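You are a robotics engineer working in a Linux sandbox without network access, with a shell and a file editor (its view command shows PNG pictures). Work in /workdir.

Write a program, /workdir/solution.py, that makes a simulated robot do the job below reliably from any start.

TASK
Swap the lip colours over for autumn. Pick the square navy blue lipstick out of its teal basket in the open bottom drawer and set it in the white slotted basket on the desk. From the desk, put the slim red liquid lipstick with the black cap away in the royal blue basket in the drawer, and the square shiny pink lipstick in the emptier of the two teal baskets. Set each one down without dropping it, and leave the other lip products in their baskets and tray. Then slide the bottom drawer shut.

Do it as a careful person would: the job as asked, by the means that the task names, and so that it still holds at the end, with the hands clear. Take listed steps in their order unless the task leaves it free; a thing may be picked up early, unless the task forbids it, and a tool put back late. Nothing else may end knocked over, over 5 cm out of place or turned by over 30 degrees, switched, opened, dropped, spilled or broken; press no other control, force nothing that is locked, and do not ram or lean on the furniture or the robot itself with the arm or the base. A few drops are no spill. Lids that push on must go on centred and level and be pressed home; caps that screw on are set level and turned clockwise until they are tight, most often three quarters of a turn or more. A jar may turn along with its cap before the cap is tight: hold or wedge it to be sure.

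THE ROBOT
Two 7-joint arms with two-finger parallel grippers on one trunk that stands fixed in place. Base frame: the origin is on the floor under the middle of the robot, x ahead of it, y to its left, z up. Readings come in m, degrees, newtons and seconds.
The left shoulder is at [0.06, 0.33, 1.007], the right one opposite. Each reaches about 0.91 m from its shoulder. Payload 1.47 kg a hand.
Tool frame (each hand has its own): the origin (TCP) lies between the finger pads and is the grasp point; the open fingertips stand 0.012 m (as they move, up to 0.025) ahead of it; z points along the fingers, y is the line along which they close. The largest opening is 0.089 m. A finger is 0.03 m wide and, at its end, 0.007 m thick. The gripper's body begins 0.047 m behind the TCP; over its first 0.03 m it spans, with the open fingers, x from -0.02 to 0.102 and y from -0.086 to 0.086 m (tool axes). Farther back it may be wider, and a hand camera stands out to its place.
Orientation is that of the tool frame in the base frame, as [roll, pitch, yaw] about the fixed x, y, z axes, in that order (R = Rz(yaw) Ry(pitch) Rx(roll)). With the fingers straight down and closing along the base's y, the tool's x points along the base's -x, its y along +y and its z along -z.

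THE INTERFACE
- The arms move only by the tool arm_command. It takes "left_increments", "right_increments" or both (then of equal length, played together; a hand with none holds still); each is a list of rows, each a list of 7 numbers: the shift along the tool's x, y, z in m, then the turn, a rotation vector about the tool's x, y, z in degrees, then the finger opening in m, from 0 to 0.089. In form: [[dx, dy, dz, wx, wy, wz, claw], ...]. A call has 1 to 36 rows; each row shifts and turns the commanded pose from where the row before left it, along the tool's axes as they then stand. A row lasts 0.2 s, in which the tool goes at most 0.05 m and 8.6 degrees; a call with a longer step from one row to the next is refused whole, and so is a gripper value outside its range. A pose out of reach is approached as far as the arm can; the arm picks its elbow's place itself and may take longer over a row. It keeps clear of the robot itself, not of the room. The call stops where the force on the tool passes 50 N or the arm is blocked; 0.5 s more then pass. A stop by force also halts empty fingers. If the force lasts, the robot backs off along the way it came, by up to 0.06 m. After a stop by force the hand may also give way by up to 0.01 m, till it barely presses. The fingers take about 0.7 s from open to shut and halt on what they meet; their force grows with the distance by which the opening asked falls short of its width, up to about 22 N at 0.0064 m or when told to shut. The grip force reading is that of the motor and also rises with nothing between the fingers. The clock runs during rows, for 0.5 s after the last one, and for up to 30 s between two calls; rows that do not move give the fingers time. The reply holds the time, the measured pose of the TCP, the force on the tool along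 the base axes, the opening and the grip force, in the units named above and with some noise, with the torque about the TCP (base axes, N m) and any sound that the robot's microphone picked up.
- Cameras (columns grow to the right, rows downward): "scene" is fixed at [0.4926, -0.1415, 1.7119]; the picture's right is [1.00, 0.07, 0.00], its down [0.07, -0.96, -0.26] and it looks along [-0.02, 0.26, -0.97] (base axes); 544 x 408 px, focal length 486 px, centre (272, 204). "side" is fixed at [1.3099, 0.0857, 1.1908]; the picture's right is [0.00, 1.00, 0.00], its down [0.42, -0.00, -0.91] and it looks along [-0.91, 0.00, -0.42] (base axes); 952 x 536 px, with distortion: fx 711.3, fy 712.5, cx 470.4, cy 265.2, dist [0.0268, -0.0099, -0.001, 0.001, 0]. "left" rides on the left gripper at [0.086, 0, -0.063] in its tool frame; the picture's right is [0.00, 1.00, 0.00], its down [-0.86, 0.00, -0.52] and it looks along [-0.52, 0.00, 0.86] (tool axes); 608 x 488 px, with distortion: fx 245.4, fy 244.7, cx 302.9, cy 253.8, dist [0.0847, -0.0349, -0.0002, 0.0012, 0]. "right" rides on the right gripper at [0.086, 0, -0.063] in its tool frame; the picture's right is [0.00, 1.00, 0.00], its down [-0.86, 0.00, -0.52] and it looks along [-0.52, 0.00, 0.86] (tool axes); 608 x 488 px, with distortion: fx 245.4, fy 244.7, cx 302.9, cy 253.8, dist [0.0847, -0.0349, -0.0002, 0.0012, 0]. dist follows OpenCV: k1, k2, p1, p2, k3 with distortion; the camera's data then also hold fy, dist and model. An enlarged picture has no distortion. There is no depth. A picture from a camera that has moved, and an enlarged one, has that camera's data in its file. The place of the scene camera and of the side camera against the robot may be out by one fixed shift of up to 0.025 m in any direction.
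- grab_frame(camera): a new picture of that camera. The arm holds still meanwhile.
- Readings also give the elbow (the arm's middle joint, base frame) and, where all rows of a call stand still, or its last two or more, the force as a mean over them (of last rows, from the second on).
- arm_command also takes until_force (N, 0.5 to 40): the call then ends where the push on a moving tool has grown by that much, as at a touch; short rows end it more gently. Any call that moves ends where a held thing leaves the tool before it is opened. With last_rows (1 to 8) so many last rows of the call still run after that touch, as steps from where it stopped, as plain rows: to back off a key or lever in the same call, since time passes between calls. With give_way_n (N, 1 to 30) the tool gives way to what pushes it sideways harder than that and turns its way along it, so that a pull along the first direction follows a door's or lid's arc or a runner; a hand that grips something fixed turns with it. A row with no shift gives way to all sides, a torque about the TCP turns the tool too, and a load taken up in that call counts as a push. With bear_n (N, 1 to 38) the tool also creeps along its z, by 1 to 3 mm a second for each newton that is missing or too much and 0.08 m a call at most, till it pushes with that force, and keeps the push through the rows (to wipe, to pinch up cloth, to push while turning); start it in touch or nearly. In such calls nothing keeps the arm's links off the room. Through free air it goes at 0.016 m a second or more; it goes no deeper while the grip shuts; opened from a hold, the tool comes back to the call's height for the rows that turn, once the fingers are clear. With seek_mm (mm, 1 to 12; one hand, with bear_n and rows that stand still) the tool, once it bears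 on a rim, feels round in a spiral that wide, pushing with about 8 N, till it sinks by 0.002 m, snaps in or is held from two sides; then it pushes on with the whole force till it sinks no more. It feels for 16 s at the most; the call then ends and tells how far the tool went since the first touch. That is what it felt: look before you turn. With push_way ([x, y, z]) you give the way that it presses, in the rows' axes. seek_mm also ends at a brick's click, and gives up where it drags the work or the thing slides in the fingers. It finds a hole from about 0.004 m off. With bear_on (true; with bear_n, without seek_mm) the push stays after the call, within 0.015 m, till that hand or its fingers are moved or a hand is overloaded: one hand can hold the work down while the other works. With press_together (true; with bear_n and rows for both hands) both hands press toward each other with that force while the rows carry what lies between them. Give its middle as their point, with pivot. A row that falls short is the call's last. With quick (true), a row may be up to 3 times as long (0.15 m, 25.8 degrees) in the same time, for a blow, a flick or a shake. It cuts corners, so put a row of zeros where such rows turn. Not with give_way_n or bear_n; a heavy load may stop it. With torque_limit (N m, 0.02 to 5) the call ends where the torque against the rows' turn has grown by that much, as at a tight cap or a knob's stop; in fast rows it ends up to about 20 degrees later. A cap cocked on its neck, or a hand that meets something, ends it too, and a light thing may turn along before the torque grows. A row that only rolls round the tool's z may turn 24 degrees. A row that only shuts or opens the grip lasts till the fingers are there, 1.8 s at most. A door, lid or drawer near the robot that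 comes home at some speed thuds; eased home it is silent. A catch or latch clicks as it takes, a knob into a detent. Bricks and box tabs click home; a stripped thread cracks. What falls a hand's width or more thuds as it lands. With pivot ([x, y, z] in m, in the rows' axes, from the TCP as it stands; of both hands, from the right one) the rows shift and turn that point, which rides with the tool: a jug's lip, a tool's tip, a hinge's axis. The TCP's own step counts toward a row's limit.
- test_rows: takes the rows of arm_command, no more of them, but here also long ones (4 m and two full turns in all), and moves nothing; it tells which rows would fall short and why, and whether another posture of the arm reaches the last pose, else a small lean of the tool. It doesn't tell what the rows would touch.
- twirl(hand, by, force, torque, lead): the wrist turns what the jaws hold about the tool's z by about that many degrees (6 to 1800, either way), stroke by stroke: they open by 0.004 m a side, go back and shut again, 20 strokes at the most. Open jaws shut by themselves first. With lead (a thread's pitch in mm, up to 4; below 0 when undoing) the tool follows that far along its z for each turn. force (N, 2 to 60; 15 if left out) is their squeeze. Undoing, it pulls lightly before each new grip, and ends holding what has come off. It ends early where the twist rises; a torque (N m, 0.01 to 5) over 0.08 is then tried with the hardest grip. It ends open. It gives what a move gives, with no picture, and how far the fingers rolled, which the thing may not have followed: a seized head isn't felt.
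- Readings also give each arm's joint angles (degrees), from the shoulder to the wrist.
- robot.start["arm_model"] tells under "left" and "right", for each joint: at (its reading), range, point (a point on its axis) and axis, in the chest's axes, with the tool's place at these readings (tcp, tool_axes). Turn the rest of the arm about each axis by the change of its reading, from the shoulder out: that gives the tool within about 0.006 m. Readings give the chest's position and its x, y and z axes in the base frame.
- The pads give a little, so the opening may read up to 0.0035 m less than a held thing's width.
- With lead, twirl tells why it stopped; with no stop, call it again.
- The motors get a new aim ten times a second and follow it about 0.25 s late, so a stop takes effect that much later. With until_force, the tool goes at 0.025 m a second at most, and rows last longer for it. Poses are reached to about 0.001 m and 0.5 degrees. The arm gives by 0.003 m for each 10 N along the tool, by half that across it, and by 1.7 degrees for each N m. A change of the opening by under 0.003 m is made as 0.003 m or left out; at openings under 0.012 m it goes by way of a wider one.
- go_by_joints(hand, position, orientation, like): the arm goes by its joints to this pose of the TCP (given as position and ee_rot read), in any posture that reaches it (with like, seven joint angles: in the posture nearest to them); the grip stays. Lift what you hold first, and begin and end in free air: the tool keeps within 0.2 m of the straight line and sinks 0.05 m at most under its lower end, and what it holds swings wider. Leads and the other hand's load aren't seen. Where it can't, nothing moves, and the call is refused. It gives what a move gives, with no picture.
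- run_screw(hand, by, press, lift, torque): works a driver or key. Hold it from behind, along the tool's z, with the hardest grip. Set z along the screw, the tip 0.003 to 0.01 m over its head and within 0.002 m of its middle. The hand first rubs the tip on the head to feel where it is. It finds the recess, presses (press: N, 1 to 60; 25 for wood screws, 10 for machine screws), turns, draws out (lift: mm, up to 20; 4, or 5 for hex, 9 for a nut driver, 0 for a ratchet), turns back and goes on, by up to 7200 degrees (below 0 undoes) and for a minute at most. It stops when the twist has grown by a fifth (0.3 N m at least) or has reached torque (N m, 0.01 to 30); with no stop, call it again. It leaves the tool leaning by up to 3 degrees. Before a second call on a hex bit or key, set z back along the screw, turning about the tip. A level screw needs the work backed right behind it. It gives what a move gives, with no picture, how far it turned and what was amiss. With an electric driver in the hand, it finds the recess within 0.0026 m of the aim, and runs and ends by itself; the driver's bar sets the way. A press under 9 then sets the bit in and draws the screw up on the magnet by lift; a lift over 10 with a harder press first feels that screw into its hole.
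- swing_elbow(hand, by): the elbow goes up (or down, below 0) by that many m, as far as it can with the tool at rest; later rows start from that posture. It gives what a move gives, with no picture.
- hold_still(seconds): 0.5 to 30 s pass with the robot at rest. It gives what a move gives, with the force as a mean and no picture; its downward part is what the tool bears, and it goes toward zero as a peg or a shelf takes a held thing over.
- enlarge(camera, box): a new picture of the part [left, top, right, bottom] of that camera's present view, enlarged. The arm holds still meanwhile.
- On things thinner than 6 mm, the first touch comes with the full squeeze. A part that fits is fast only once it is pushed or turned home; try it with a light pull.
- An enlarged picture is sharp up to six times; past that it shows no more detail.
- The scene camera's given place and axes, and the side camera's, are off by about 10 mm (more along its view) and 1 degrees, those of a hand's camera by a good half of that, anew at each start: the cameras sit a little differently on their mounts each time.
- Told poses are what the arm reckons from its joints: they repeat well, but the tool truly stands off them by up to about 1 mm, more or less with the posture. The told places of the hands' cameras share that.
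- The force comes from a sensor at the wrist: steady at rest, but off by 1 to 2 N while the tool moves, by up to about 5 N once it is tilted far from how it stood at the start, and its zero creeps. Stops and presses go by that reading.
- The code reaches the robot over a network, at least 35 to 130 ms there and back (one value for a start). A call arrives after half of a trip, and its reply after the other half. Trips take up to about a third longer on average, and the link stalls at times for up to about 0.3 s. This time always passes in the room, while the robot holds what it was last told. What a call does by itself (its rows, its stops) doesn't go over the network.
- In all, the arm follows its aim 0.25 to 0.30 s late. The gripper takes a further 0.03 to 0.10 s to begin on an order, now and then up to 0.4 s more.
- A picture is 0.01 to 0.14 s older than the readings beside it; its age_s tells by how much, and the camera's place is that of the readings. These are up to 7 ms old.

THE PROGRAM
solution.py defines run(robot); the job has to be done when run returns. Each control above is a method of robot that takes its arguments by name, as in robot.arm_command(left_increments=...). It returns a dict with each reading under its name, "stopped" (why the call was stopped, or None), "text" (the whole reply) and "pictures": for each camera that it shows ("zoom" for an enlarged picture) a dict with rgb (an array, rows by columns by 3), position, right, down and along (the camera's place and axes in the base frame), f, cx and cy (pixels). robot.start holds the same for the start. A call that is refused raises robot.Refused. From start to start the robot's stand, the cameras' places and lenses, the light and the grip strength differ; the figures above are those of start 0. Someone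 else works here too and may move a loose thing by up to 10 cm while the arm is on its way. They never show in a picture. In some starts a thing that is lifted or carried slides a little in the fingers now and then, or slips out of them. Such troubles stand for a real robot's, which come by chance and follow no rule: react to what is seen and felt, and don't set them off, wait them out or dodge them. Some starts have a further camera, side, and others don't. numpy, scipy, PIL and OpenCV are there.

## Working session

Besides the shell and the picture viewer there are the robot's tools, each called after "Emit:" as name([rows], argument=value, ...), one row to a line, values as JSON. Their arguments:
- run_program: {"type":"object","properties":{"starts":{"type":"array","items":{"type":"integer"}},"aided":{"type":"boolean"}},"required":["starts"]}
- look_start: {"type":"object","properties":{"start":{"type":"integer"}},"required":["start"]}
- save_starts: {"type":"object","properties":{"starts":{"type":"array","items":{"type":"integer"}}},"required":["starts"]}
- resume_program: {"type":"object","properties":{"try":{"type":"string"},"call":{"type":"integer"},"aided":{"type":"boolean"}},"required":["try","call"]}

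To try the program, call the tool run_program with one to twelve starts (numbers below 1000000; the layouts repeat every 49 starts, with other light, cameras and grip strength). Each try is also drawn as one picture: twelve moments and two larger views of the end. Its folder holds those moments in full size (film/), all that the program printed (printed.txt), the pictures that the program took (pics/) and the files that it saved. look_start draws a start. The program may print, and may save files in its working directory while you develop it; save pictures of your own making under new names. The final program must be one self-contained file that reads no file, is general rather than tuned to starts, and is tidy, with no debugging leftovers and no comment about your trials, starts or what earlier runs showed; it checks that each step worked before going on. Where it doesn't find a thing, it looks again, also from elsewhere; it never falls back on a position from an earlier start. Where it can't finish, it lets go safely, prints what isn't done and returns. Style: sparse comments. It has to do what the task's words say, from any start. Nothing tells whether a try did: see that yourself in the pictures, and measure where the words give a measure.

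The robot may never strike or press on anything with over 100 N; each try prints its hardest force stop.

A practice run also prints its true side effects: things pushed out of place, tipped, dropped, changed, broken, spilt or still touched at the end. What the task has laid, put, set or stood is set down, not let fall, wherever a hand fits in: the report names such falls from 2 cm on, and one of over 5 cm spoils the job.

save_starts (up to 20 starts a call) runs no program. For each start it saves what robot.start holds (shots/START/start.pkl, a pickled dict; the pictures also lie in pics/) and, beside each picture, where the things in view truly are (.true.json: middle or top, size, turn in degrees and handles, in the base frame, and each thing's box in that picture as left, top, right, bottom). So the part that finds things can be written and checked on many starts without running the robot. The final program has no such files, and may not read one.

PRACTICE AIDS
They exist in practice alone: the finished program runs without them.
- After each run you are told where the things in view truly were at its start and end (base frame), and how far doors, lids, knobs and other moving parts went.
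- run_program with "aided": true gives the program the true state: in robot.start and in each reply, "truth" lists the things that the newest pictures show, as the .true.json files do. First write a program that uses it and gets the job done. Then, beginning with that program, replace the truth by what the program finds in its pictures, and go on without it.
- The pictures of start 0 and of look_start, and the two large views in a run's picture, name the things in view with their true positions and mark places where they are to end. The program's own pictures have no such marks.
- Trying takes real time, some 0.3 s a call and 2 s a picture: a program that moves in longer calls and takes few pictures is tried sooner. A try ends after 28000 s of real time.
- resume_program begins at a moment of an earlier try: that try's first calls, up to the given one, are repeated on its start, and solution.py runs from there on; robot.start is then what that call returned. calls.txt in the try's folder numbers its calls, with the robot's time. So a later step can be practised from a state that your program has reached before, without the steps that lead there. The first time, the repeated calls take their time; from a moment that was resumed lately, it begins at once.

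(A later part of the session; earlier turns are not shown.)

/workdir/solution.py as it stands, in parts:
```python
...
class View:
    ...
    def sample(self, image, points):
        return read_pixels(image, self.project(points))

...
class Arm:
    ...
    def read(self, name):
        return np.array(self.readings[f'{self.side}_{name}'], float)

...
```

```bash
cd /workdir && sed -n 905,1553p solution.py | head -c 29000
```

```text
# ---------------------------------------------------------------- planning

HOVER = 0.14  # height of the tool over the desk between baskets
TIP_CLEARANCE = 0.0015


@dataclass
class Room:
    desk: float
    drawer: Drawer
    baskets: list = field(default_factory=list)
    loose: dict = field(default_factory=dict)  # lipsticks by name, where last seen
    snags: list = field(default_factory=list)  # arms and the poses on whose way they met something

    def on_desk(self, point):
        x, y, _ = self.drawer.pose.local(point)
        return abs(x) < 0.3 and -self.drawer.travel < y < 0.4 and not self.drawer.holds(point, 0.005)

    def in_drawer(self, point):
        """In the drawer or on its rim, and not where a known lipstick lies."""
        return self.drawer.holds(point, -0.03) and not any(item.covers(point, 0.02) for item in self.loose.values())

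    def in_teal(self, point):
        return any(basket.kind == 'teal' and basket.holds(point) for basket in self.baskets)

    def top_only(self, item):
        """Among the baskets a mirror case shows its own colour only on top."""
        return item.mirror and self.drawer.holds(item.pose.p)

    def recognise(self, item, views, where, levels, expected=None, loose=False):
        """The best match for a lipstick that rests about on one of the levels where it may be, or None.

        The farther a match is from the expected place, the better it has to be."""
        def doubt(guess):
            return 0.0 if expected is None else 0.16 * ramp(np.linalg.norm((guess.pose.p - expected)[:2]), 0.1, 0.3)

        def merit(guess):
            silhouette = Silhouette(guess, views, self.top_only(guess))
            return silhouette.quality(guess.pose) + 0.3 * silhouette.score(guess.pose) - doubt(guess)

        guesses = [guess for view in views for guess in lipstick_guesses(item, view, levels) if where(guess.pose.p)]
        matches = [refine(guess, views, self.top_only(guess), loose) for guess in sorted(guesses, key=merit)[-5:]]
        matches = [match for match in matches if where(match.pose.p) and match.quality - doubt(match) > MIN_QUALITY]
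        return max(matches, key=merit, default=None)

    def slide_drawer(self, by):
        """Notes that the drawer has gone in, and that what it holds is out of the way."""
        self.baskets = [basket for basket in self.baskets if not self.drawer.holds(basket.pose.p)]
        self.loose = {name: item for name, item in self.loose.items() if not self.drawer.holds(item.pose.p)}
        self.drawer = Drawer(self.drawer.pose.shifted(-by * self.drawer.pose.R[:, 1]), self.drawer.travel - by)

    def take(self, item):
        self.loose.pop(item.name, None)
        for basket in self.baskets:
            basket.contents = basket.contents[~item.covers(basket.pose.world(basket.contents))]

    def obstacles(self, ignore=None, level=0.0, margin=0.008):
        """Points on all that stands in the way, but for a lipstick and the basket contents below level."""
        points = [self.drawer.walls(), self.drawer.cabinet(margin), self.fence()]
        for basket in self.baskets:
            contents = basket.pose.world(basket.contents)
            keep = contents[:, 2] > level + 0.006
            if ignore is not None:
                keep &= ~ignore.covers(contents)
            points += [basket.walls(), contents[keep]]
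        points += [item.surface() for name, item in self.loose.items() if ignore is None or name != ignore.name]
        return np.vstack(points)

    def fence(self):
        """The desk beyond the drawer is crowded with tall things, so the hands stay out of it."""
        frame = self.drawer.pose
        beyond = (DRAWER_HALF_WIDTH + 0.05) * np.sign(frame.R[0, 0])
        return frame.world(lattice([beyond], span(-self.drawer.travel, -0.07, 0.02), span(-0.06, 0.24, 0.02)))

    def clearance(self, arm, tool, gap, obstacles):
        """The least distance of the hand and the forearm from the obstacles and the desk."""
        points = tool.local(obstacles)
        near = points[np.all(np.abs(points - [0.02, 0, -0.13]) < [0.12, 0.11, 0.2], axis=1)]
        bars = arm.bars(tool)
        tall = obstacles[obstacles[:, 2] > min(start[2] for start, _, _ in bars) - 0.09]
        return min(hand_distance(near, gap).min(initial=0.035),
                   tool.world(HAND_CORNERS)[:, 2].min() - self.desk,
                   *(segment_distance(tall, start, end).min(initial=1.0) - radius for start, end, radius in bars))

    def approach(self, tool):
        """The poses by which the hand comes down to tool: over it, just short of it, there."""
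        short = tool.backed(0.02)
        return [short.shifted(UP * max(self.desk + HOVER - short.p[2], 0.03)), short, tool]

    def approach_cost(self, arm, tool, gap, obstacles, bound):
        over, short, _ = self.approach(tool)
        cost, worst = max(arm.strain(tool), arm.strain(over)), 0.0
        cost += 3 * sum(other is arm and tool.near(snag, 0.03, 12) for other, snag in self.snags)
        for pose in (tool, short, short.shifted((over.p - short.p) / 2), over):
            if cost + worst >= bound:
                return np.inf
            worst = max(worst, crowding(self.clearance(arm, pose, gap, obstacles)))
        return cost + worst

    def route(self, arm, goal):
        """Postures that take the hand and its load to goal, as low as it can go with room to spare."""
        obstacles, tree = self.obstacles(), cKDTree(self.obstacles(margin=0.0))

        def room_at(pose):
            for_load = 1.0 if arm.held is None else tree.query(pose.world(arm.held.surface()))[0].min()
            return self.clearance(arm, pose, arm.gap, obstacles), for_load

        start, end = arm.posture(), arm.posture(goal)
        wanted, routes = np.min([(0.02, 0.02), room_at(arm.pose), room_at(goal)], axis=0) - 0.003, []
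        for height, out in itertools.product((0.0, 0.17, 0.24, 0.32, 0.42), (0.0, 0.06, 0.14)):
            ends = [posture.copy() for posture in (start, end)]
            for posture in ends:
                posture[2] = max(posture[2], self.desk + height)
                posture[:3] += out * self.drawer.pose.R[:, 1]
            postures = [end] if height == out == 0 else ends + [end]
            poses = interpolate([start] + postures, 0.02)
            if max(arm.extent(pose) for pose in poses) < max(MAX_REACH + 0.008, arm.extent(arm.pose)):
                free = np.min([room_at(pose) for pose in poses], axis=0)
                if np.all(free >= wanted):
                    return postures
                routes.append((free.min(), postures))
        free, postures = max(routes, key=lambda route: route[0], default=(0, None))
        if free < 0.004:
            raise Trouble(f'the {arm.side} arm has no free way')
        return postures

    def viewpoint(self, arm, target, twist, distance, lean=0.0):
        """A pose, near the one asked for, from which the hand points at target."""
        away, obstacles = unit((target - arm.shoulder) * [1, 1, 0]), self.obstacles()
        changes = itertools.product((0, 10, -10, 20, 30, 40), (0, 12, 24, 36), (0, 25, -25, 50, -50), (0, 0.05))
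        for outward, inward, spin, back in sorted(changes, key=lambda c: abs(c[0]) + c[1] + abs(c[2]) + 400 * c[3]):
            axes = hand_axes(heading(away) + twist + spin, (lean + outward) * away - inward * self.drawer.pose.R[:, 1])
            pose = Pose(target, axes).backed(distance + back)
            if arm.strain(pose) < 1.6 and self.clearance(arm, pose, OPEN, obstacles) > 0.03:
                return pose
        raise Trouble(f'the {arm.side} hand cannot get a view')


@dataclass
class Contact:
    """How a hand meets a lipstick, to take it or to set it down."""
    arm: Arm
    tool: Pose
    opening: float
    held: Lipstick  # with its pose in the tool frame
    cost: float


def crowding(clearance):
    if clearance < 0.001:
        return np.inf
    return float(12 * ramp(clearance, 0.008, 0.001) ** 2 + ramp(clearance, 0.02, 0.001))


def cheapest(options, further_cost, bound=np.inf):
    """The option whose own cost and further_cost(option, room left under the best) add up to least."""
    best = None
    for option in sorted(options, key=lambda option: option.cost):
        if option.cost >= bound:
            break
        total = option.cost + further_cost(option, bound - option.cost)
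        if total < bound:
            best, bound = replace(option, cost=total), total
    return best


def grips(arm, item):
    if item.upright:
        ways = itertools.product((0, 90, 180, 270), (0,), (0,), either_way(10, 20, 32))
    else:
        ways = itertools.product((0, 180), item.holds, either_way(7, 14, 21), either_way(10, 20, 28, 40, 52))
    for (spin, along, roll, pitch), play in itertools.product(ways, (0.024, 0.016, 0.01)):
        facing = turn('z', heading(item.pose.R[:, 0]) + spin)
        axes = facing @ turn('x', roll) @ turn('y', pitch) @ FINGERS_DOWN
        anchor = item.pose.world([along, 0, 0])
        if item.upright:
            tool = Pose(anchor + UP * 0.006, axes).backed(tip_ahead(item.width) - 0.018)
            depth = 0.012
        else:
            lowest = (fingertip_corners(item.width + play) @ axes[2]).min()
            ahead = (item.width / 2 + lowest - TIP_CLEARANCE) / axes[2, 2]
            tool = Pose(anchor, axes).backed(ahead)
            depth = tip_ahead(item.width) - ahead + 0.008 * np.tan(np.radians(abs(pitch)))
        if depth > 0.002:
            # The closing fingers roll it square to their pads.
            squared = Pose(item.pose.p, facing @ turn('x', roll) @ facing.T @ item.pose.R)
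            offset = abs(along - item.holds[0])
            cost = ((roll / 14) ** 2 + (pitch / 16) ** 2 + 3 * ramp(depth, 0.006, 0.002)
                    + 2 * ramp(play, 0.022, 0.01) ** 2 + 30 * offset + 4 * ramp(offset, 0.018, 0.022))
            yield Contact(arm, tool, item.width + play, replace(item, pose=tool.inverse().carry(squared)), cost)


def resting_places(room, item, basket):
    """Lipstick poses in a basket, or on the desk without one, each with a cost and the obstacles there."""
    if basket is None:
        frame = Pose(np.r_[room.drawer.pose.world([0, 0.12, 0])[:2], room.desk], room.drawer.pose.R)
        spots, solid, soft = lattice(span(-0.1, 0.1, 0.025), span(-0.03, 0.06, 0.03), [0]), room.obstacles(), []
    else:
        frame = Pose(np.r_[basket.pose.p[:2], basket.floor], basket.pose.R)
        spots = lattice(np.arange(-4, 5) * 0.008, np.arange(-5, 6) * 0.009, [0])
        solid, soft = basket.walls(), basket.pose.world(basket.contents)
    solid, soft = cKDTree(solid), cKDTree(np.vstack([np.reshape(soft, (-1, 3))[:, :2], [9, 9]]))
    angles = np.arange(0, 360, 15.0) if item.length < 0.08 or basket is None else (0, 8, -8, 180, 172, 188)
    body, places = replace(item, pose=Pose(np.zeros(3), np.eye(3))).surface(), []
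    for angle, spot in itertools.product(angles, spots):
        pose = frame.carry(Pose(spot + UP * item.half[2], turn('z', 90 + angle)))
        aside = soft.query(pose.world(body)[:, :2])[0].min()
        on_top = aside < 0.006
        if on_top and item.upright:
            continue
        pose = pose.shifted(UP * LAYER * on_top)
        free = solid.query(pose.world(body))[0].min()
        if free > 0.005 and (basket is None or all(basket.holds(p) for p in pose.world(CORNERS * item.half))):
            cost = 3 * ramp(free, 0.016, 0.005) ** 2 + 20 * np.linalg.norm(spot) + 0.3 * abs(np.sin(np.radians(angle)))
            places.append((cost + (4 if on_top else 3 * ramp(aside, 0.018, 0.006)), pose, on_top))
    places.sort(key=lambda place: place[0])
    obstacles = {on_top: room.obstacles(level=frame.p[2] + LAYER * on_top) for on_top in (False, True)}
    return [(cost - places[0][0], pose, obstacles[bool(on_top)]) for cost, pose, on_top in places[:400]]


def plan_set_down(room, arm, held, places, bound=30.0, near=None):
    opening, best, mount = held.width + 0.01, None, held.pose.inverse()
    for cost, pose, obstacles in places:
        if cost >= bound:
            break
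        for roll in (0,) if held.upright else (0, 8, -8, 16, -16):
            tool = Pose(pose.p, pose.R @ turn('x', roll)).carry(mount)
            total = cost + (roll / 10) ** 2 + (0 if near is None else 0.6 * (not near.near(tool, 1, 10)))
            if total < bound:
                total += room.approach_cost(arm, tool, opening, obstacles, bound - total)
            if total < bound:
                best, bound = Contact(arm, tool, opening, held, total), total
    return best


def plan_pick(room, arms, item, basket):
    """The best grip, by any of the arms, with which the lipstick can also be set down."""
    obstacles = room.obstacles(item, item.bottom)
    others = {name: other for name, other in room.loose.items() if name != item.name}
    places, onward = resting_places(replace(room, loose=others), item, basket), {}

    def further_cost(grip, bound):
        cost = room.approach_cost(grip.arm, grip.tool, grip.opening, obstacles, bound)
        if cost >= bound:
            return np.inf
        key = (grip.arm.side, *np.round(grip.held.pose.R[:, 0], 2), *np.round(grip.held.pose.R[:, 2], 2),
               round(grip.held.pose.p[0] / 0.004))
        if key not in onward:
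            set_down = plan_set_down(room, grip.arm, grip.held, places, bound)
            onward[key] = set_down.cost if set_down else np.inf
        return cost + onward[key]

    options = [replace(grip, cost=grip.cost + 1.5 * arm.parked) for arm in arms for grip in grips(arm, item)]
    return cheapest(options, further_cost, 30.0)


def plan_push(room, arms):
    """A hand and its pose with shut fingertips against the drawer's front, beside the handle."""
    drawer = room.drawer
    across, out = drawer.pose.R[:, 0], drawer.pose.R[:, 1]
    shut = replace(room)
    shut.slide_drawer(drawer.travel)
    at_first, at_last, options = room.obstacles(), shut.obstacles(), []
    for arm, x, lean, aside, spin in itertools.product(
            arms, (-0.1, -0.085, 0.085, 0.1), (35, 42, 50), (0, 12, -12, 24, -24), (0, 90, 180, 270)):
        axes = hand_axes(heading(out) + spin, aside * across - lean * out)
        tips = fingertip_corners(0.0) @ axes.T
        leading = tips[tips @ out < (tips @ out).min() + 0.001].mean(0)
        spot = np.r_[drawer.pose.world([x, -FRONT_SETBACK, 0])[:2], room.desk + HANDLE[2]]
        cost = (aside / 20) ** 2 + (lean - 35) / 15 + 10 * abs(x) + 0.5 * (spin % 180 != 0) + 1.5 * arm.parked
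        options.append(Contact(arm, Pose(spot - leading, axes), 0.0, None, cost))

    def further_cost(push, bound):
        before, end = push.tool.shifted(0.025 * out), push.tool.shifted(-drawer.travel * out)
        strain = max(push.arm.strain(pose) for pose in (room.approach(before)[0], before, end))
        if strain >= bound:
            return np.inf
        return strain + max(crowding(room.clearance(push.arm, end, 0.0, at_last)),
                            room.approach_cost(push.arm, before, 0.0, at_first, bound))

    return cheapest(options, further_cost, 30.0)


# ---------------------------------------------------------------- the job

PARK = (0.22, 0.08, 0.12)  # ahead of, outside of and over the shoulder
PARK_JOINTS = (-20, -45, 0, 127, 0, 98, -110)  # elbow up, far from all limits
ATTEMPTS = 8

# Stances for looking: twist of the hand, distance, lean.
DRAWER_STANCES = ((-125, 0.2, 0), (-85, 0.17, 12), (-45, 0.19, 0), (10, 0.19, 0))
FURTHER_STANCES = ((-20, 0.24, 10), (-100, 0.24, 0))
CLOSE_STANCES = ((-20, 0.17, 0), (-110, 0.16, 10))
DESK_STANCES = ((-10, 0.27, 0), (-100, 0.25, 10))
DESK_SPOTS = ((0.03, 0.17), (-0.06, 0.09), (0.12, 0.22), (0.0, 0.3), (0.14, 0.06))  # from the drawer's front


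class Job:
    def __init__(self, robot):
        self.robot = robot
        readings = dict(robot.start)
        self.arms = [Arm(robot, side, readings) for side in ('left', 'right')]
        self.room = None
        self.white = self.blue = self.emptier = None
        self.pending = [NAVY, RED, PINK]
        self.last_seen, self.navy_home = {}, None

    # ---- getting about

    def go(self, pose, step=0.035):
        """Goes to pose by a free way; an arm that gets stuck starts afresh from its parking posture."""
        if self.arm.follow(self.room.route(self.arm, pose), step):
            self.rise()
            self.park(self.arm)
            self.arm.move(self.room.route(self.arm, pose), step)

    def views_of(self, target, stances):
        views = []
        for twist, *rest in stances:
            self.go(self.room.viewpoint(self.arm, target, self.arm.sign * twist, *rest))
            views.append(self.arm.look())
        return views

    def park(self, arm):
        if not arm.parked:
            home = arm.shoulder + np.array(PARK) * [1, arm.sign, 1]
            clear = np.array([home[0] + 0.06, arm.sign * max(arm.sign * arm.pose.p[1], 0.1), home[2]])
            first, last = [Pose(p, hand_axes(heading(p - arm.shoulder) + PARK_JOINTS[6] * arm.sign))
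                           for p in (clear, home)]
            arm.move(self.room.route(arm, first), 0.04)
            if not arm.go_by_joints(last, PARK_JOINTS):
                arm.move([arm.posture(last)], 0.04)
            arm.parked = True

    def engage(self, arm):
        for other in self.arms:
            if other is not arm:
                self.park(other)
        self.arm = arm

    def rise(self):
        arm = self.arm
        if arm.pose.p[2] < self.room.desk + HOVER - 0.01:
            over, short, _ = self.room.approach(arm.pose)
            arm.move([arm.posture(short), arm.posture(over)], 0.012)

    # ---- finding things

    def survey(self):
        pictures = list(self.robot.start['pictures'].values())
        rough = rough_baskets([View(picture, Camera()) for picture in pictures])
        if rough is None:
            for arm in self.arms:
                arm.move([arm.posture() + [-0.06, 0.04 * arm.sign, 0.1, 0, 0, 0]])
            pictures += [self.robot.grab_frame(camera=name)['pictures'][name] for name in ('scene', 'left', 'right')]
            rough = rough_baskets([View(picture, Camera()) for picture in pictures])
        if rough is None:
            raise Trouble('the open drawer is not to be seen')
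        teal, blue = rough
        frame = Pose(teal, turn('z', heading(teal - blue) - 90))
        drawer = Drawer(Pose(frame.world([0, 0.1, 0.01]), frame.R), 0.3)
        self.room = Room(teal[2] - DRAWER_FLOOR - BASKET_DEPTH, drawer)
        for arm in self.arms:
            self.park(arm)
        self.calibrate()
        self.find_navy()
        self.find_white()

    def calibrate(self):
        """Measures the camera's mount, the baskets and the drawer in views from all round."""
        arm, room, views = self.arm, self.room, []
        arm.opening = OPEN
        # Each fit improves the mount, and with it the guesses of the next round.
        for stances in (DRAWER_STANCES, (), FURTHER_STANCES, ()):
            middle = room.drawer.pose.world([0, -0.11, -0.01])
            views += self.views_of(middle, stances)
            middle[2] = rim_height(views, middle)
            baskets = basket_guesses(views, 'teal', middle, 0.27, 2) + basket_guesses(views, 'blue', middle, 0.27, 1)
            if len(baskets) < 3 or min(fit_rims(views, baskets, arm.camera, True, (16, 10, 5, 3, 2.5))) < 0.7:
                continue
            desk = baskets[0].floor - BASKET_BASE - DRAWER_FLOOR
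            drawer = find_drawer(views, baskets, desk)
            if drawer is not None:
                drawer.travel = measure_travel(views, drawer, desk)
                if drawer.travel:
                    break
        else:
            raise Trouble('the baskets in the drawer cannot be made out')
        arm.first_views = views
        arm.camera.cast = colour_cast(views, drawer)
        if not room.baskets:
            room.desk, room.drawer, room.baskets = desk, drawer, baskets
            bare = [basket.survey(views) for basket in baskets]
            self.emptier, self.blue = baskets[int(bare[1] > bare[0])], baskets[2]

    def find_navy(self):
        room = self.room
        navy = room.recognise(NAVY, self.arm.first_views, room.in_teal, self.blue.levels)
        for basket in room.baskets[:2]:
            if navy is None:
                navy = room.recognise(NAVY, self.views_of(basket.pose.p, CLOSE_STANCES), room.in_teal, basket.levels)
        if navy is not None:
            self.remember(navy)
            self.navy_home = navy.pose.world(CORNERS * (navy.half + 0.004))

    def desk_spots(self):
        return [self.room.drawer.pose.world([x, y, 0]) for x, y in DESK_SPOTS]

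    def find_white(self):
        if not any(self.scan_desk(spot) for spot in self.desk_spots()):
            raise Trouble('the white basket is not to be found')

    def scan_desk(self, spot):
        """Notes the lipsticks and the white basket around a spot; returns whether the basket was seen."""
        room = self.room
        target = np.r_[spot[:2], room.desk]
        views = self.views_of(target, DESK_STANCES)
        for item in self.pending:
            stowed = item.name in room.loose and room.drawer.holds(room.loose[item.name].pose.p)
            if not stowed and (self.arm.held is None or self.arm.held.name != item.name):
                self.remember(room.recognise(item, views, room.on_desk, [room.desk], self.expected(item)))
        guesses = basket_guesses(views, 'white', target + UP * (BASKET_DEPTH + BASKET_BASE), 0.33, 4)
        white = best_basket(views, [guess for guess in guesses if not room.drawer.holds(guess.pose.p)])
        if white is not None:
            if self.white is None:
                self.white = white
                room.baskets.append(white)
            self.white.pose = white.pose
        return white is not None

    def scan_drawer(self, item):
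        """Looks for a lipstick among what has changed in the drawer, which is full of lookalikes."""
        room, views = self.room, []
        for before in self.arm.first_views[:len(DRAWER_STANCES)]:
            self.go(before.tool)
            views.append(self.arm.look().since(before, self.blue.levels[1], self.navy_home if item is NAVY else None))
        levels = self.blue.levels + [self.blue.pose.p[2]]
        self.remember(room.recognise(item, views, room.in_drawer, levels, loose=True))

    def remember(self, item):
        if item is not None:
            self.room.loose[item.name], self.last_seen[item.name] = item, item.pose.p

    def expected(self, item):
        return self.last_seen.get(item.name, self.desk_spots()[0])

    def search(self, item):
        """Looks about, nearest to where the lipstick was last seen first, until it is found."""
        room = self.room
        self.arm.opening = OPEN
        last = self.expected(item)
        spots = sorted(self.desk_spots(), key=lambda spot: np.linalg.norm((spot - last)[:2]))
        scans = [partial(self.scan_desk, spot) for spot in spots]
        scans.insert(0 if room.drawer.holds(last) else 1, partial(self.scan_drawer, item))
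        for scan in scans:
            scan()
            if item.name in room.loose:
                return room.loose[item.name]
        return None

    def confirm(self, view, *guesses, least=MIN_QUALITY):
        """The lipstick as the view shows it, near one of the guesses, or None."""
        matches = [refine(guess, [view], self.room.top_only(guess)) for guess in guesses]
        seen = max(matches, key=lambda match: match.quality)
        return seen if seen.quality > least else None

    def unmoved(self, basket, view):
        """Checks a basket from above; in doubt, finds it anew from two sides."""
        was, trial = basket.pose, replace(basket)
        share = fit_rims([view], [trial], free_height=True, reaches=(12, 7, 4), slack=0.002)[0]
        if share > 0.8 and trial.pose.near(was, 0.005, 3):
            return True
        if basket is self.white:
            self.find_white()
        else:
            views = self.views_of(was.p, CLOSE_STANCES)
            others = [other for other in self.room.baskets if other is not basket]
            found = best_basket(views, [guess for guess in basket_guesses(views, basket.kind, was.p, 0.2, 2)
                                        if not any(other.holds(guess.pose.p) for other in others)])
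            if found is None:
                raise Trouble(f'the {basket.kind} basket is not to be found')
            basket.pose = found.pose
        basket.pose = Pose(basket.pose.p, basket.pose.R @ turn('z', 180 * (basket.pose.R[:, 0] @ was.R[:, 0] < 0)))
        return basket.pose.near(was, 0.005, 3)

    # ---- moving a lipstick

    def transfer(self, item, basket):
        room, put, why = self.room, False, 'it did not stay there'
        for _ in range(ATTEMPTS):
            try:
                self.rise()
                if self.arm.held is not None:
                    self.set_down(None)
                found = room.loose.get(item.name) or self.search(item)
                if found is None and not put:
                    why = 'it is not to be found'
                    break
                if found is None or basket.holds(found.pose.p, 0.005):
                    self.pending.remove(item)
                    return
                put = False
                goal = self.pick(found, basket)
                put = self.set_down(goal) and goal is basket
            except Trouble as trouble:
                why = trouble
                room.loose.pop(item.name, None)
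                self.last_seen[item.name] = self.arm.pose.p
        raise Trouble(f'the {item.name} could not be put in its place: {why}')

    def reach_over(self, item, basket):
        """Brings a hand over the lipstick; returns the grip, the lipstick as seen, and where it can go."""
        room = self.room
        for _ in range(4):
            goal, grip = basket, plan_pick(room, self.arms, item, basket)
            if grip is None:
                goal, grip = None, plan_pick(room, self.arms, item, None)
            if grip is None:
                raise Trouble(f'there is no room to grip the {item.name}')
            self.engage(grip.arm)
            if not grip.arm.first_views:
                self.calibrate()
            grip.arm.opening = grip.opening
            self.go(room.approach(grip.tool)[0])
            seen = self.confirm(grip.arm.look(), item)
            if seen is None:
                raise Trouble(f'the {item.name} is no longer there')
            grip = replace(grip, tool=seen.pose.carry(item.pose.inverse()).carry(grip.tool))
            close, item = seen.pose.near(item.pose, 0.01, 20 if item.upright else 8), seen
            self.remember(item)
            obstacles, bound = room.obstacles(item, item.bottom), grip.cost + 3
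            if close and room.approach_cost(grip.arm, grip.tool, grip.opening, obstacles, bound) < bound:
                return grip, item, goal
        raise Trouble(f'no grip on the {item.name} holds good')

    def pick(self, item, basket):
        """Takes the lipstick; returns the basket, or None if it must first be relaid on the desk."""
        grip, item, goal = self.reach_over(item, basket)
        arm, tool = self.arm, grip.tool
        over, short, _ = self.room.approach(tool)
        arm.move([arm.posture(over), arm.posture(short)], 0.01, until_force=6.0)
        seen = self.confirm(arm.look(), item, least=MIN_QUALITY / 2)
        if seen is None or abs(tool.local(seen.pose.p)[1]) > (grip.opening - item.width) / 2 + 0.002:
            raise Trouble(f'the {item.name} is no longer under the fingers')
        if arm.feel(tool.backed(0.0 if item.upright else -0.008), 2.5, 0.0015):
            if (tool.p - arm.pose.p) @ tool.R[:, 2] > 0.004:
                self.room.snags.append((arm, tool))
                raise Trouble(f'the fingers met something beside the {item.name}')
            arm.move([arm.posture(arm.pose.backed(0.0012))])
        held = replace(grip.held, pose=grip.held.pose.shifted(arm.pose.local(tool.p) * [1, 0, 1]))
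        arm.set_fingers(0.0)
        if not -0.004 < arm.gap - item.width < 0.003:
            arm.set_fingers(grip.opening)
            raise Trouble(f'the fingers did not close on the {item.name}')
        arm.held = held
        self.room.take(item)
        self.rise()
        return goal

    def set_down(self, basket):
        """Lowers what is held into the basket, or to the desk, until it rests; returns whether it went as planned."""
        room, arm = self.room, self.arm
        for _ in range(4):
            plan = plan_set_down(room, arm, arm.held, resting_places(room, arm.held, basket), near=arm.pose)
            if plan is None:
                raise Trouble(f'there is no room to set the {arm.held.name} down')
            over, short, tool = room.approach(plan.tool)
            self.g
```

```bash
cd /workdir && sed -n 905,1553p solution.py | tail -c +29001; python - <<'E'
import ast,re,collections
src=open('solution.py').read()
t=ast.parse(src)
names=[]
for n in ast.walk(t):
    if isinstance(n,(ast.FunctionDef,ast.ClassDef)): names.append(n.name)
for n in t.body:
    if isinstance(n,ast.Assign):
        for x in ast.walk(n.targets[0]):
            if isinstance(x,ast.Name): names.append(x.id)
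    if isinstance(n,(ast.Import,ast.ImportFrom)):
        for a in n.names: names.append(a.asname or a.name)
for n in set(names):
    if len(re.findall(r'\b'+re.escape(n)+r'\b',src))<2: print('unused',n)
import random
random.seed()
tried=set(list(range(0,49))+[731,20417,305522,88003,640128,9150,560585,85728,490391,835230,339021,63020,218657,430635,819680,568689,27081,630591,838933,266005,342737,207899,253175,203511,863512,986307,121651,307524])
s=[x for x in random.sample(range(1000,1000000),24) if x not in tried]
print(s,[x%49 for x in s])
E
```

```text
o(over, 0.02)
            if basket is None or self.unmoved(basket, arm.look()):
                break
        else:
            raise Trouble(f'the {basket.kind} basket does not keep its place')
        if not arm.pose.near(over, 0.005, 3):
            self.go(over, 0.02)
        deep = tool.backed(-LAYER - 0.006)
        if not (arm.feel(short, 5.0, 0.01) or arm.feel(deep, 3.0, 0.0015)):
            raise Trouble(f'the {arm.held.name} found nothing to rest on')
        aside = min(segment_distance(arm.pose.p[None], short.p, end.p)[0] for end in (over, deep))
        leeway = 0.05 if basket is None else 0.008 if arm.held.upright else LAYER
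        if aside > 0.004 or arm.pose.p[2] - tool.p[2] > leeway:
            room.snags.append((arm, tool))
            raise Trouble(f'the hand met something on its way down with the {arm.held.name}')
        arm.move([arm.posture(arm.pose.shifted(UP * 0.0005))])
        placed = replace(arm.held, pose=arm.pose.carry(arm.held.pose))
        arm.held, self.last_seen[placed.name] = None, placed.pose.p
        arm.set_fingers(plan.opening)
        self.rise()
        view = arm.look()
        self.remember(self.confirm(view, placed, placed.lowered(basket.floor if basket else room.desk)))
        if basket is not None:
            self.unmoved(basket, view)
        return basket is None or basket.holds(placed.pose.p, 0.005)

    # ---- the drawer

    def shut_drawer(self):
        room = self.room
        push = plan_push(room, self.arms)
        if push is None:
            raise Trouble('neither hand can get at the drawer')
        self.engage(push.arm)
        arm, out, travel = push.arm, room.drawer.pose.R[:, 1], room.drawer.travel
        over, short, before = room.approach(push.tool.shifted(0.025 * out))
        arm.opening = 0.0
        self.go(over)
        arm.move([arm.posture(short), arm.posture(before)], 0.01, until_force=6.0)
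        arm.feel(push.tool.shifted(-0.015 * out), 38, 0.003)
        for force in (6, 20):
            home = (arm.feel(push.tool.shifted((0.012 - travel) * out), force + 6, 0.008)
                    or arm.feel(push.tool.shifted((-0.05 - travel) * out), force, 0.0004))
            gone = (push.tool.p - arm.pose.p) @ out
            home = home and gone > travel - 0.012
            if home:
                break
        arm.move([arm.posture(arm.pose.shifted(0.08 * out))], 0.02)
        room.slide_drawer(min(gone, travel))
        self.rise()
        if not home:
            raise Trouble('the drawer does not go all the way in')

    def withdraw(self):
        """Sets down what is still held and takes the hand out of the way."""
        if self.room is not None:
            self.rise()
            if self.arm.held is not None:
                self.set_down(None)
            self.park(self.arm)


def run(robot):
    job = Job(robot)
    steps = [('finding the baskets', job.survey),
             ('putting the navy lipstick in the white basket', lambda: job.transfer(NAVY, job.white)),
             ('putting the red liquid lipstick in the blue basket', lambda: job.transfer(RED, job.blue)),
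             ('putting the pink lipstick in the emptier teal basket', lambda: job.transfer(PINK, job.emptier)),
             ('shutting the drawer', job.shut_drawer)]
    try:
        while steps:
            steps[0][1]()
            steps.pop(0)
    except (Trouble, robot.Refused) as trouble:
        print(f'Not done: {", ".join(name for name, _ in steps)} ({trouble}).')
    try:
        job.withdraw()
    except (Trouble, robot.Refused) as trouble:
        print(f'Not done: withdrawing the hand ({trouble}).')
[294706, 74951, 725394, 350862, 478924, 246184, 127568, 732633, 313545, 609472, 657048, 433143, 600150, 786996, 111452, 676026, 496244, 799018, 287757, 686598, 946019, 277903, 97429, 15420] [20, 30, 47, 22, 47, 8, 21, 34, 43, 10, 7, 32, 47, 7, 26, 22, 21, 24, 29, 10, 25, 24, 17, 34]
```

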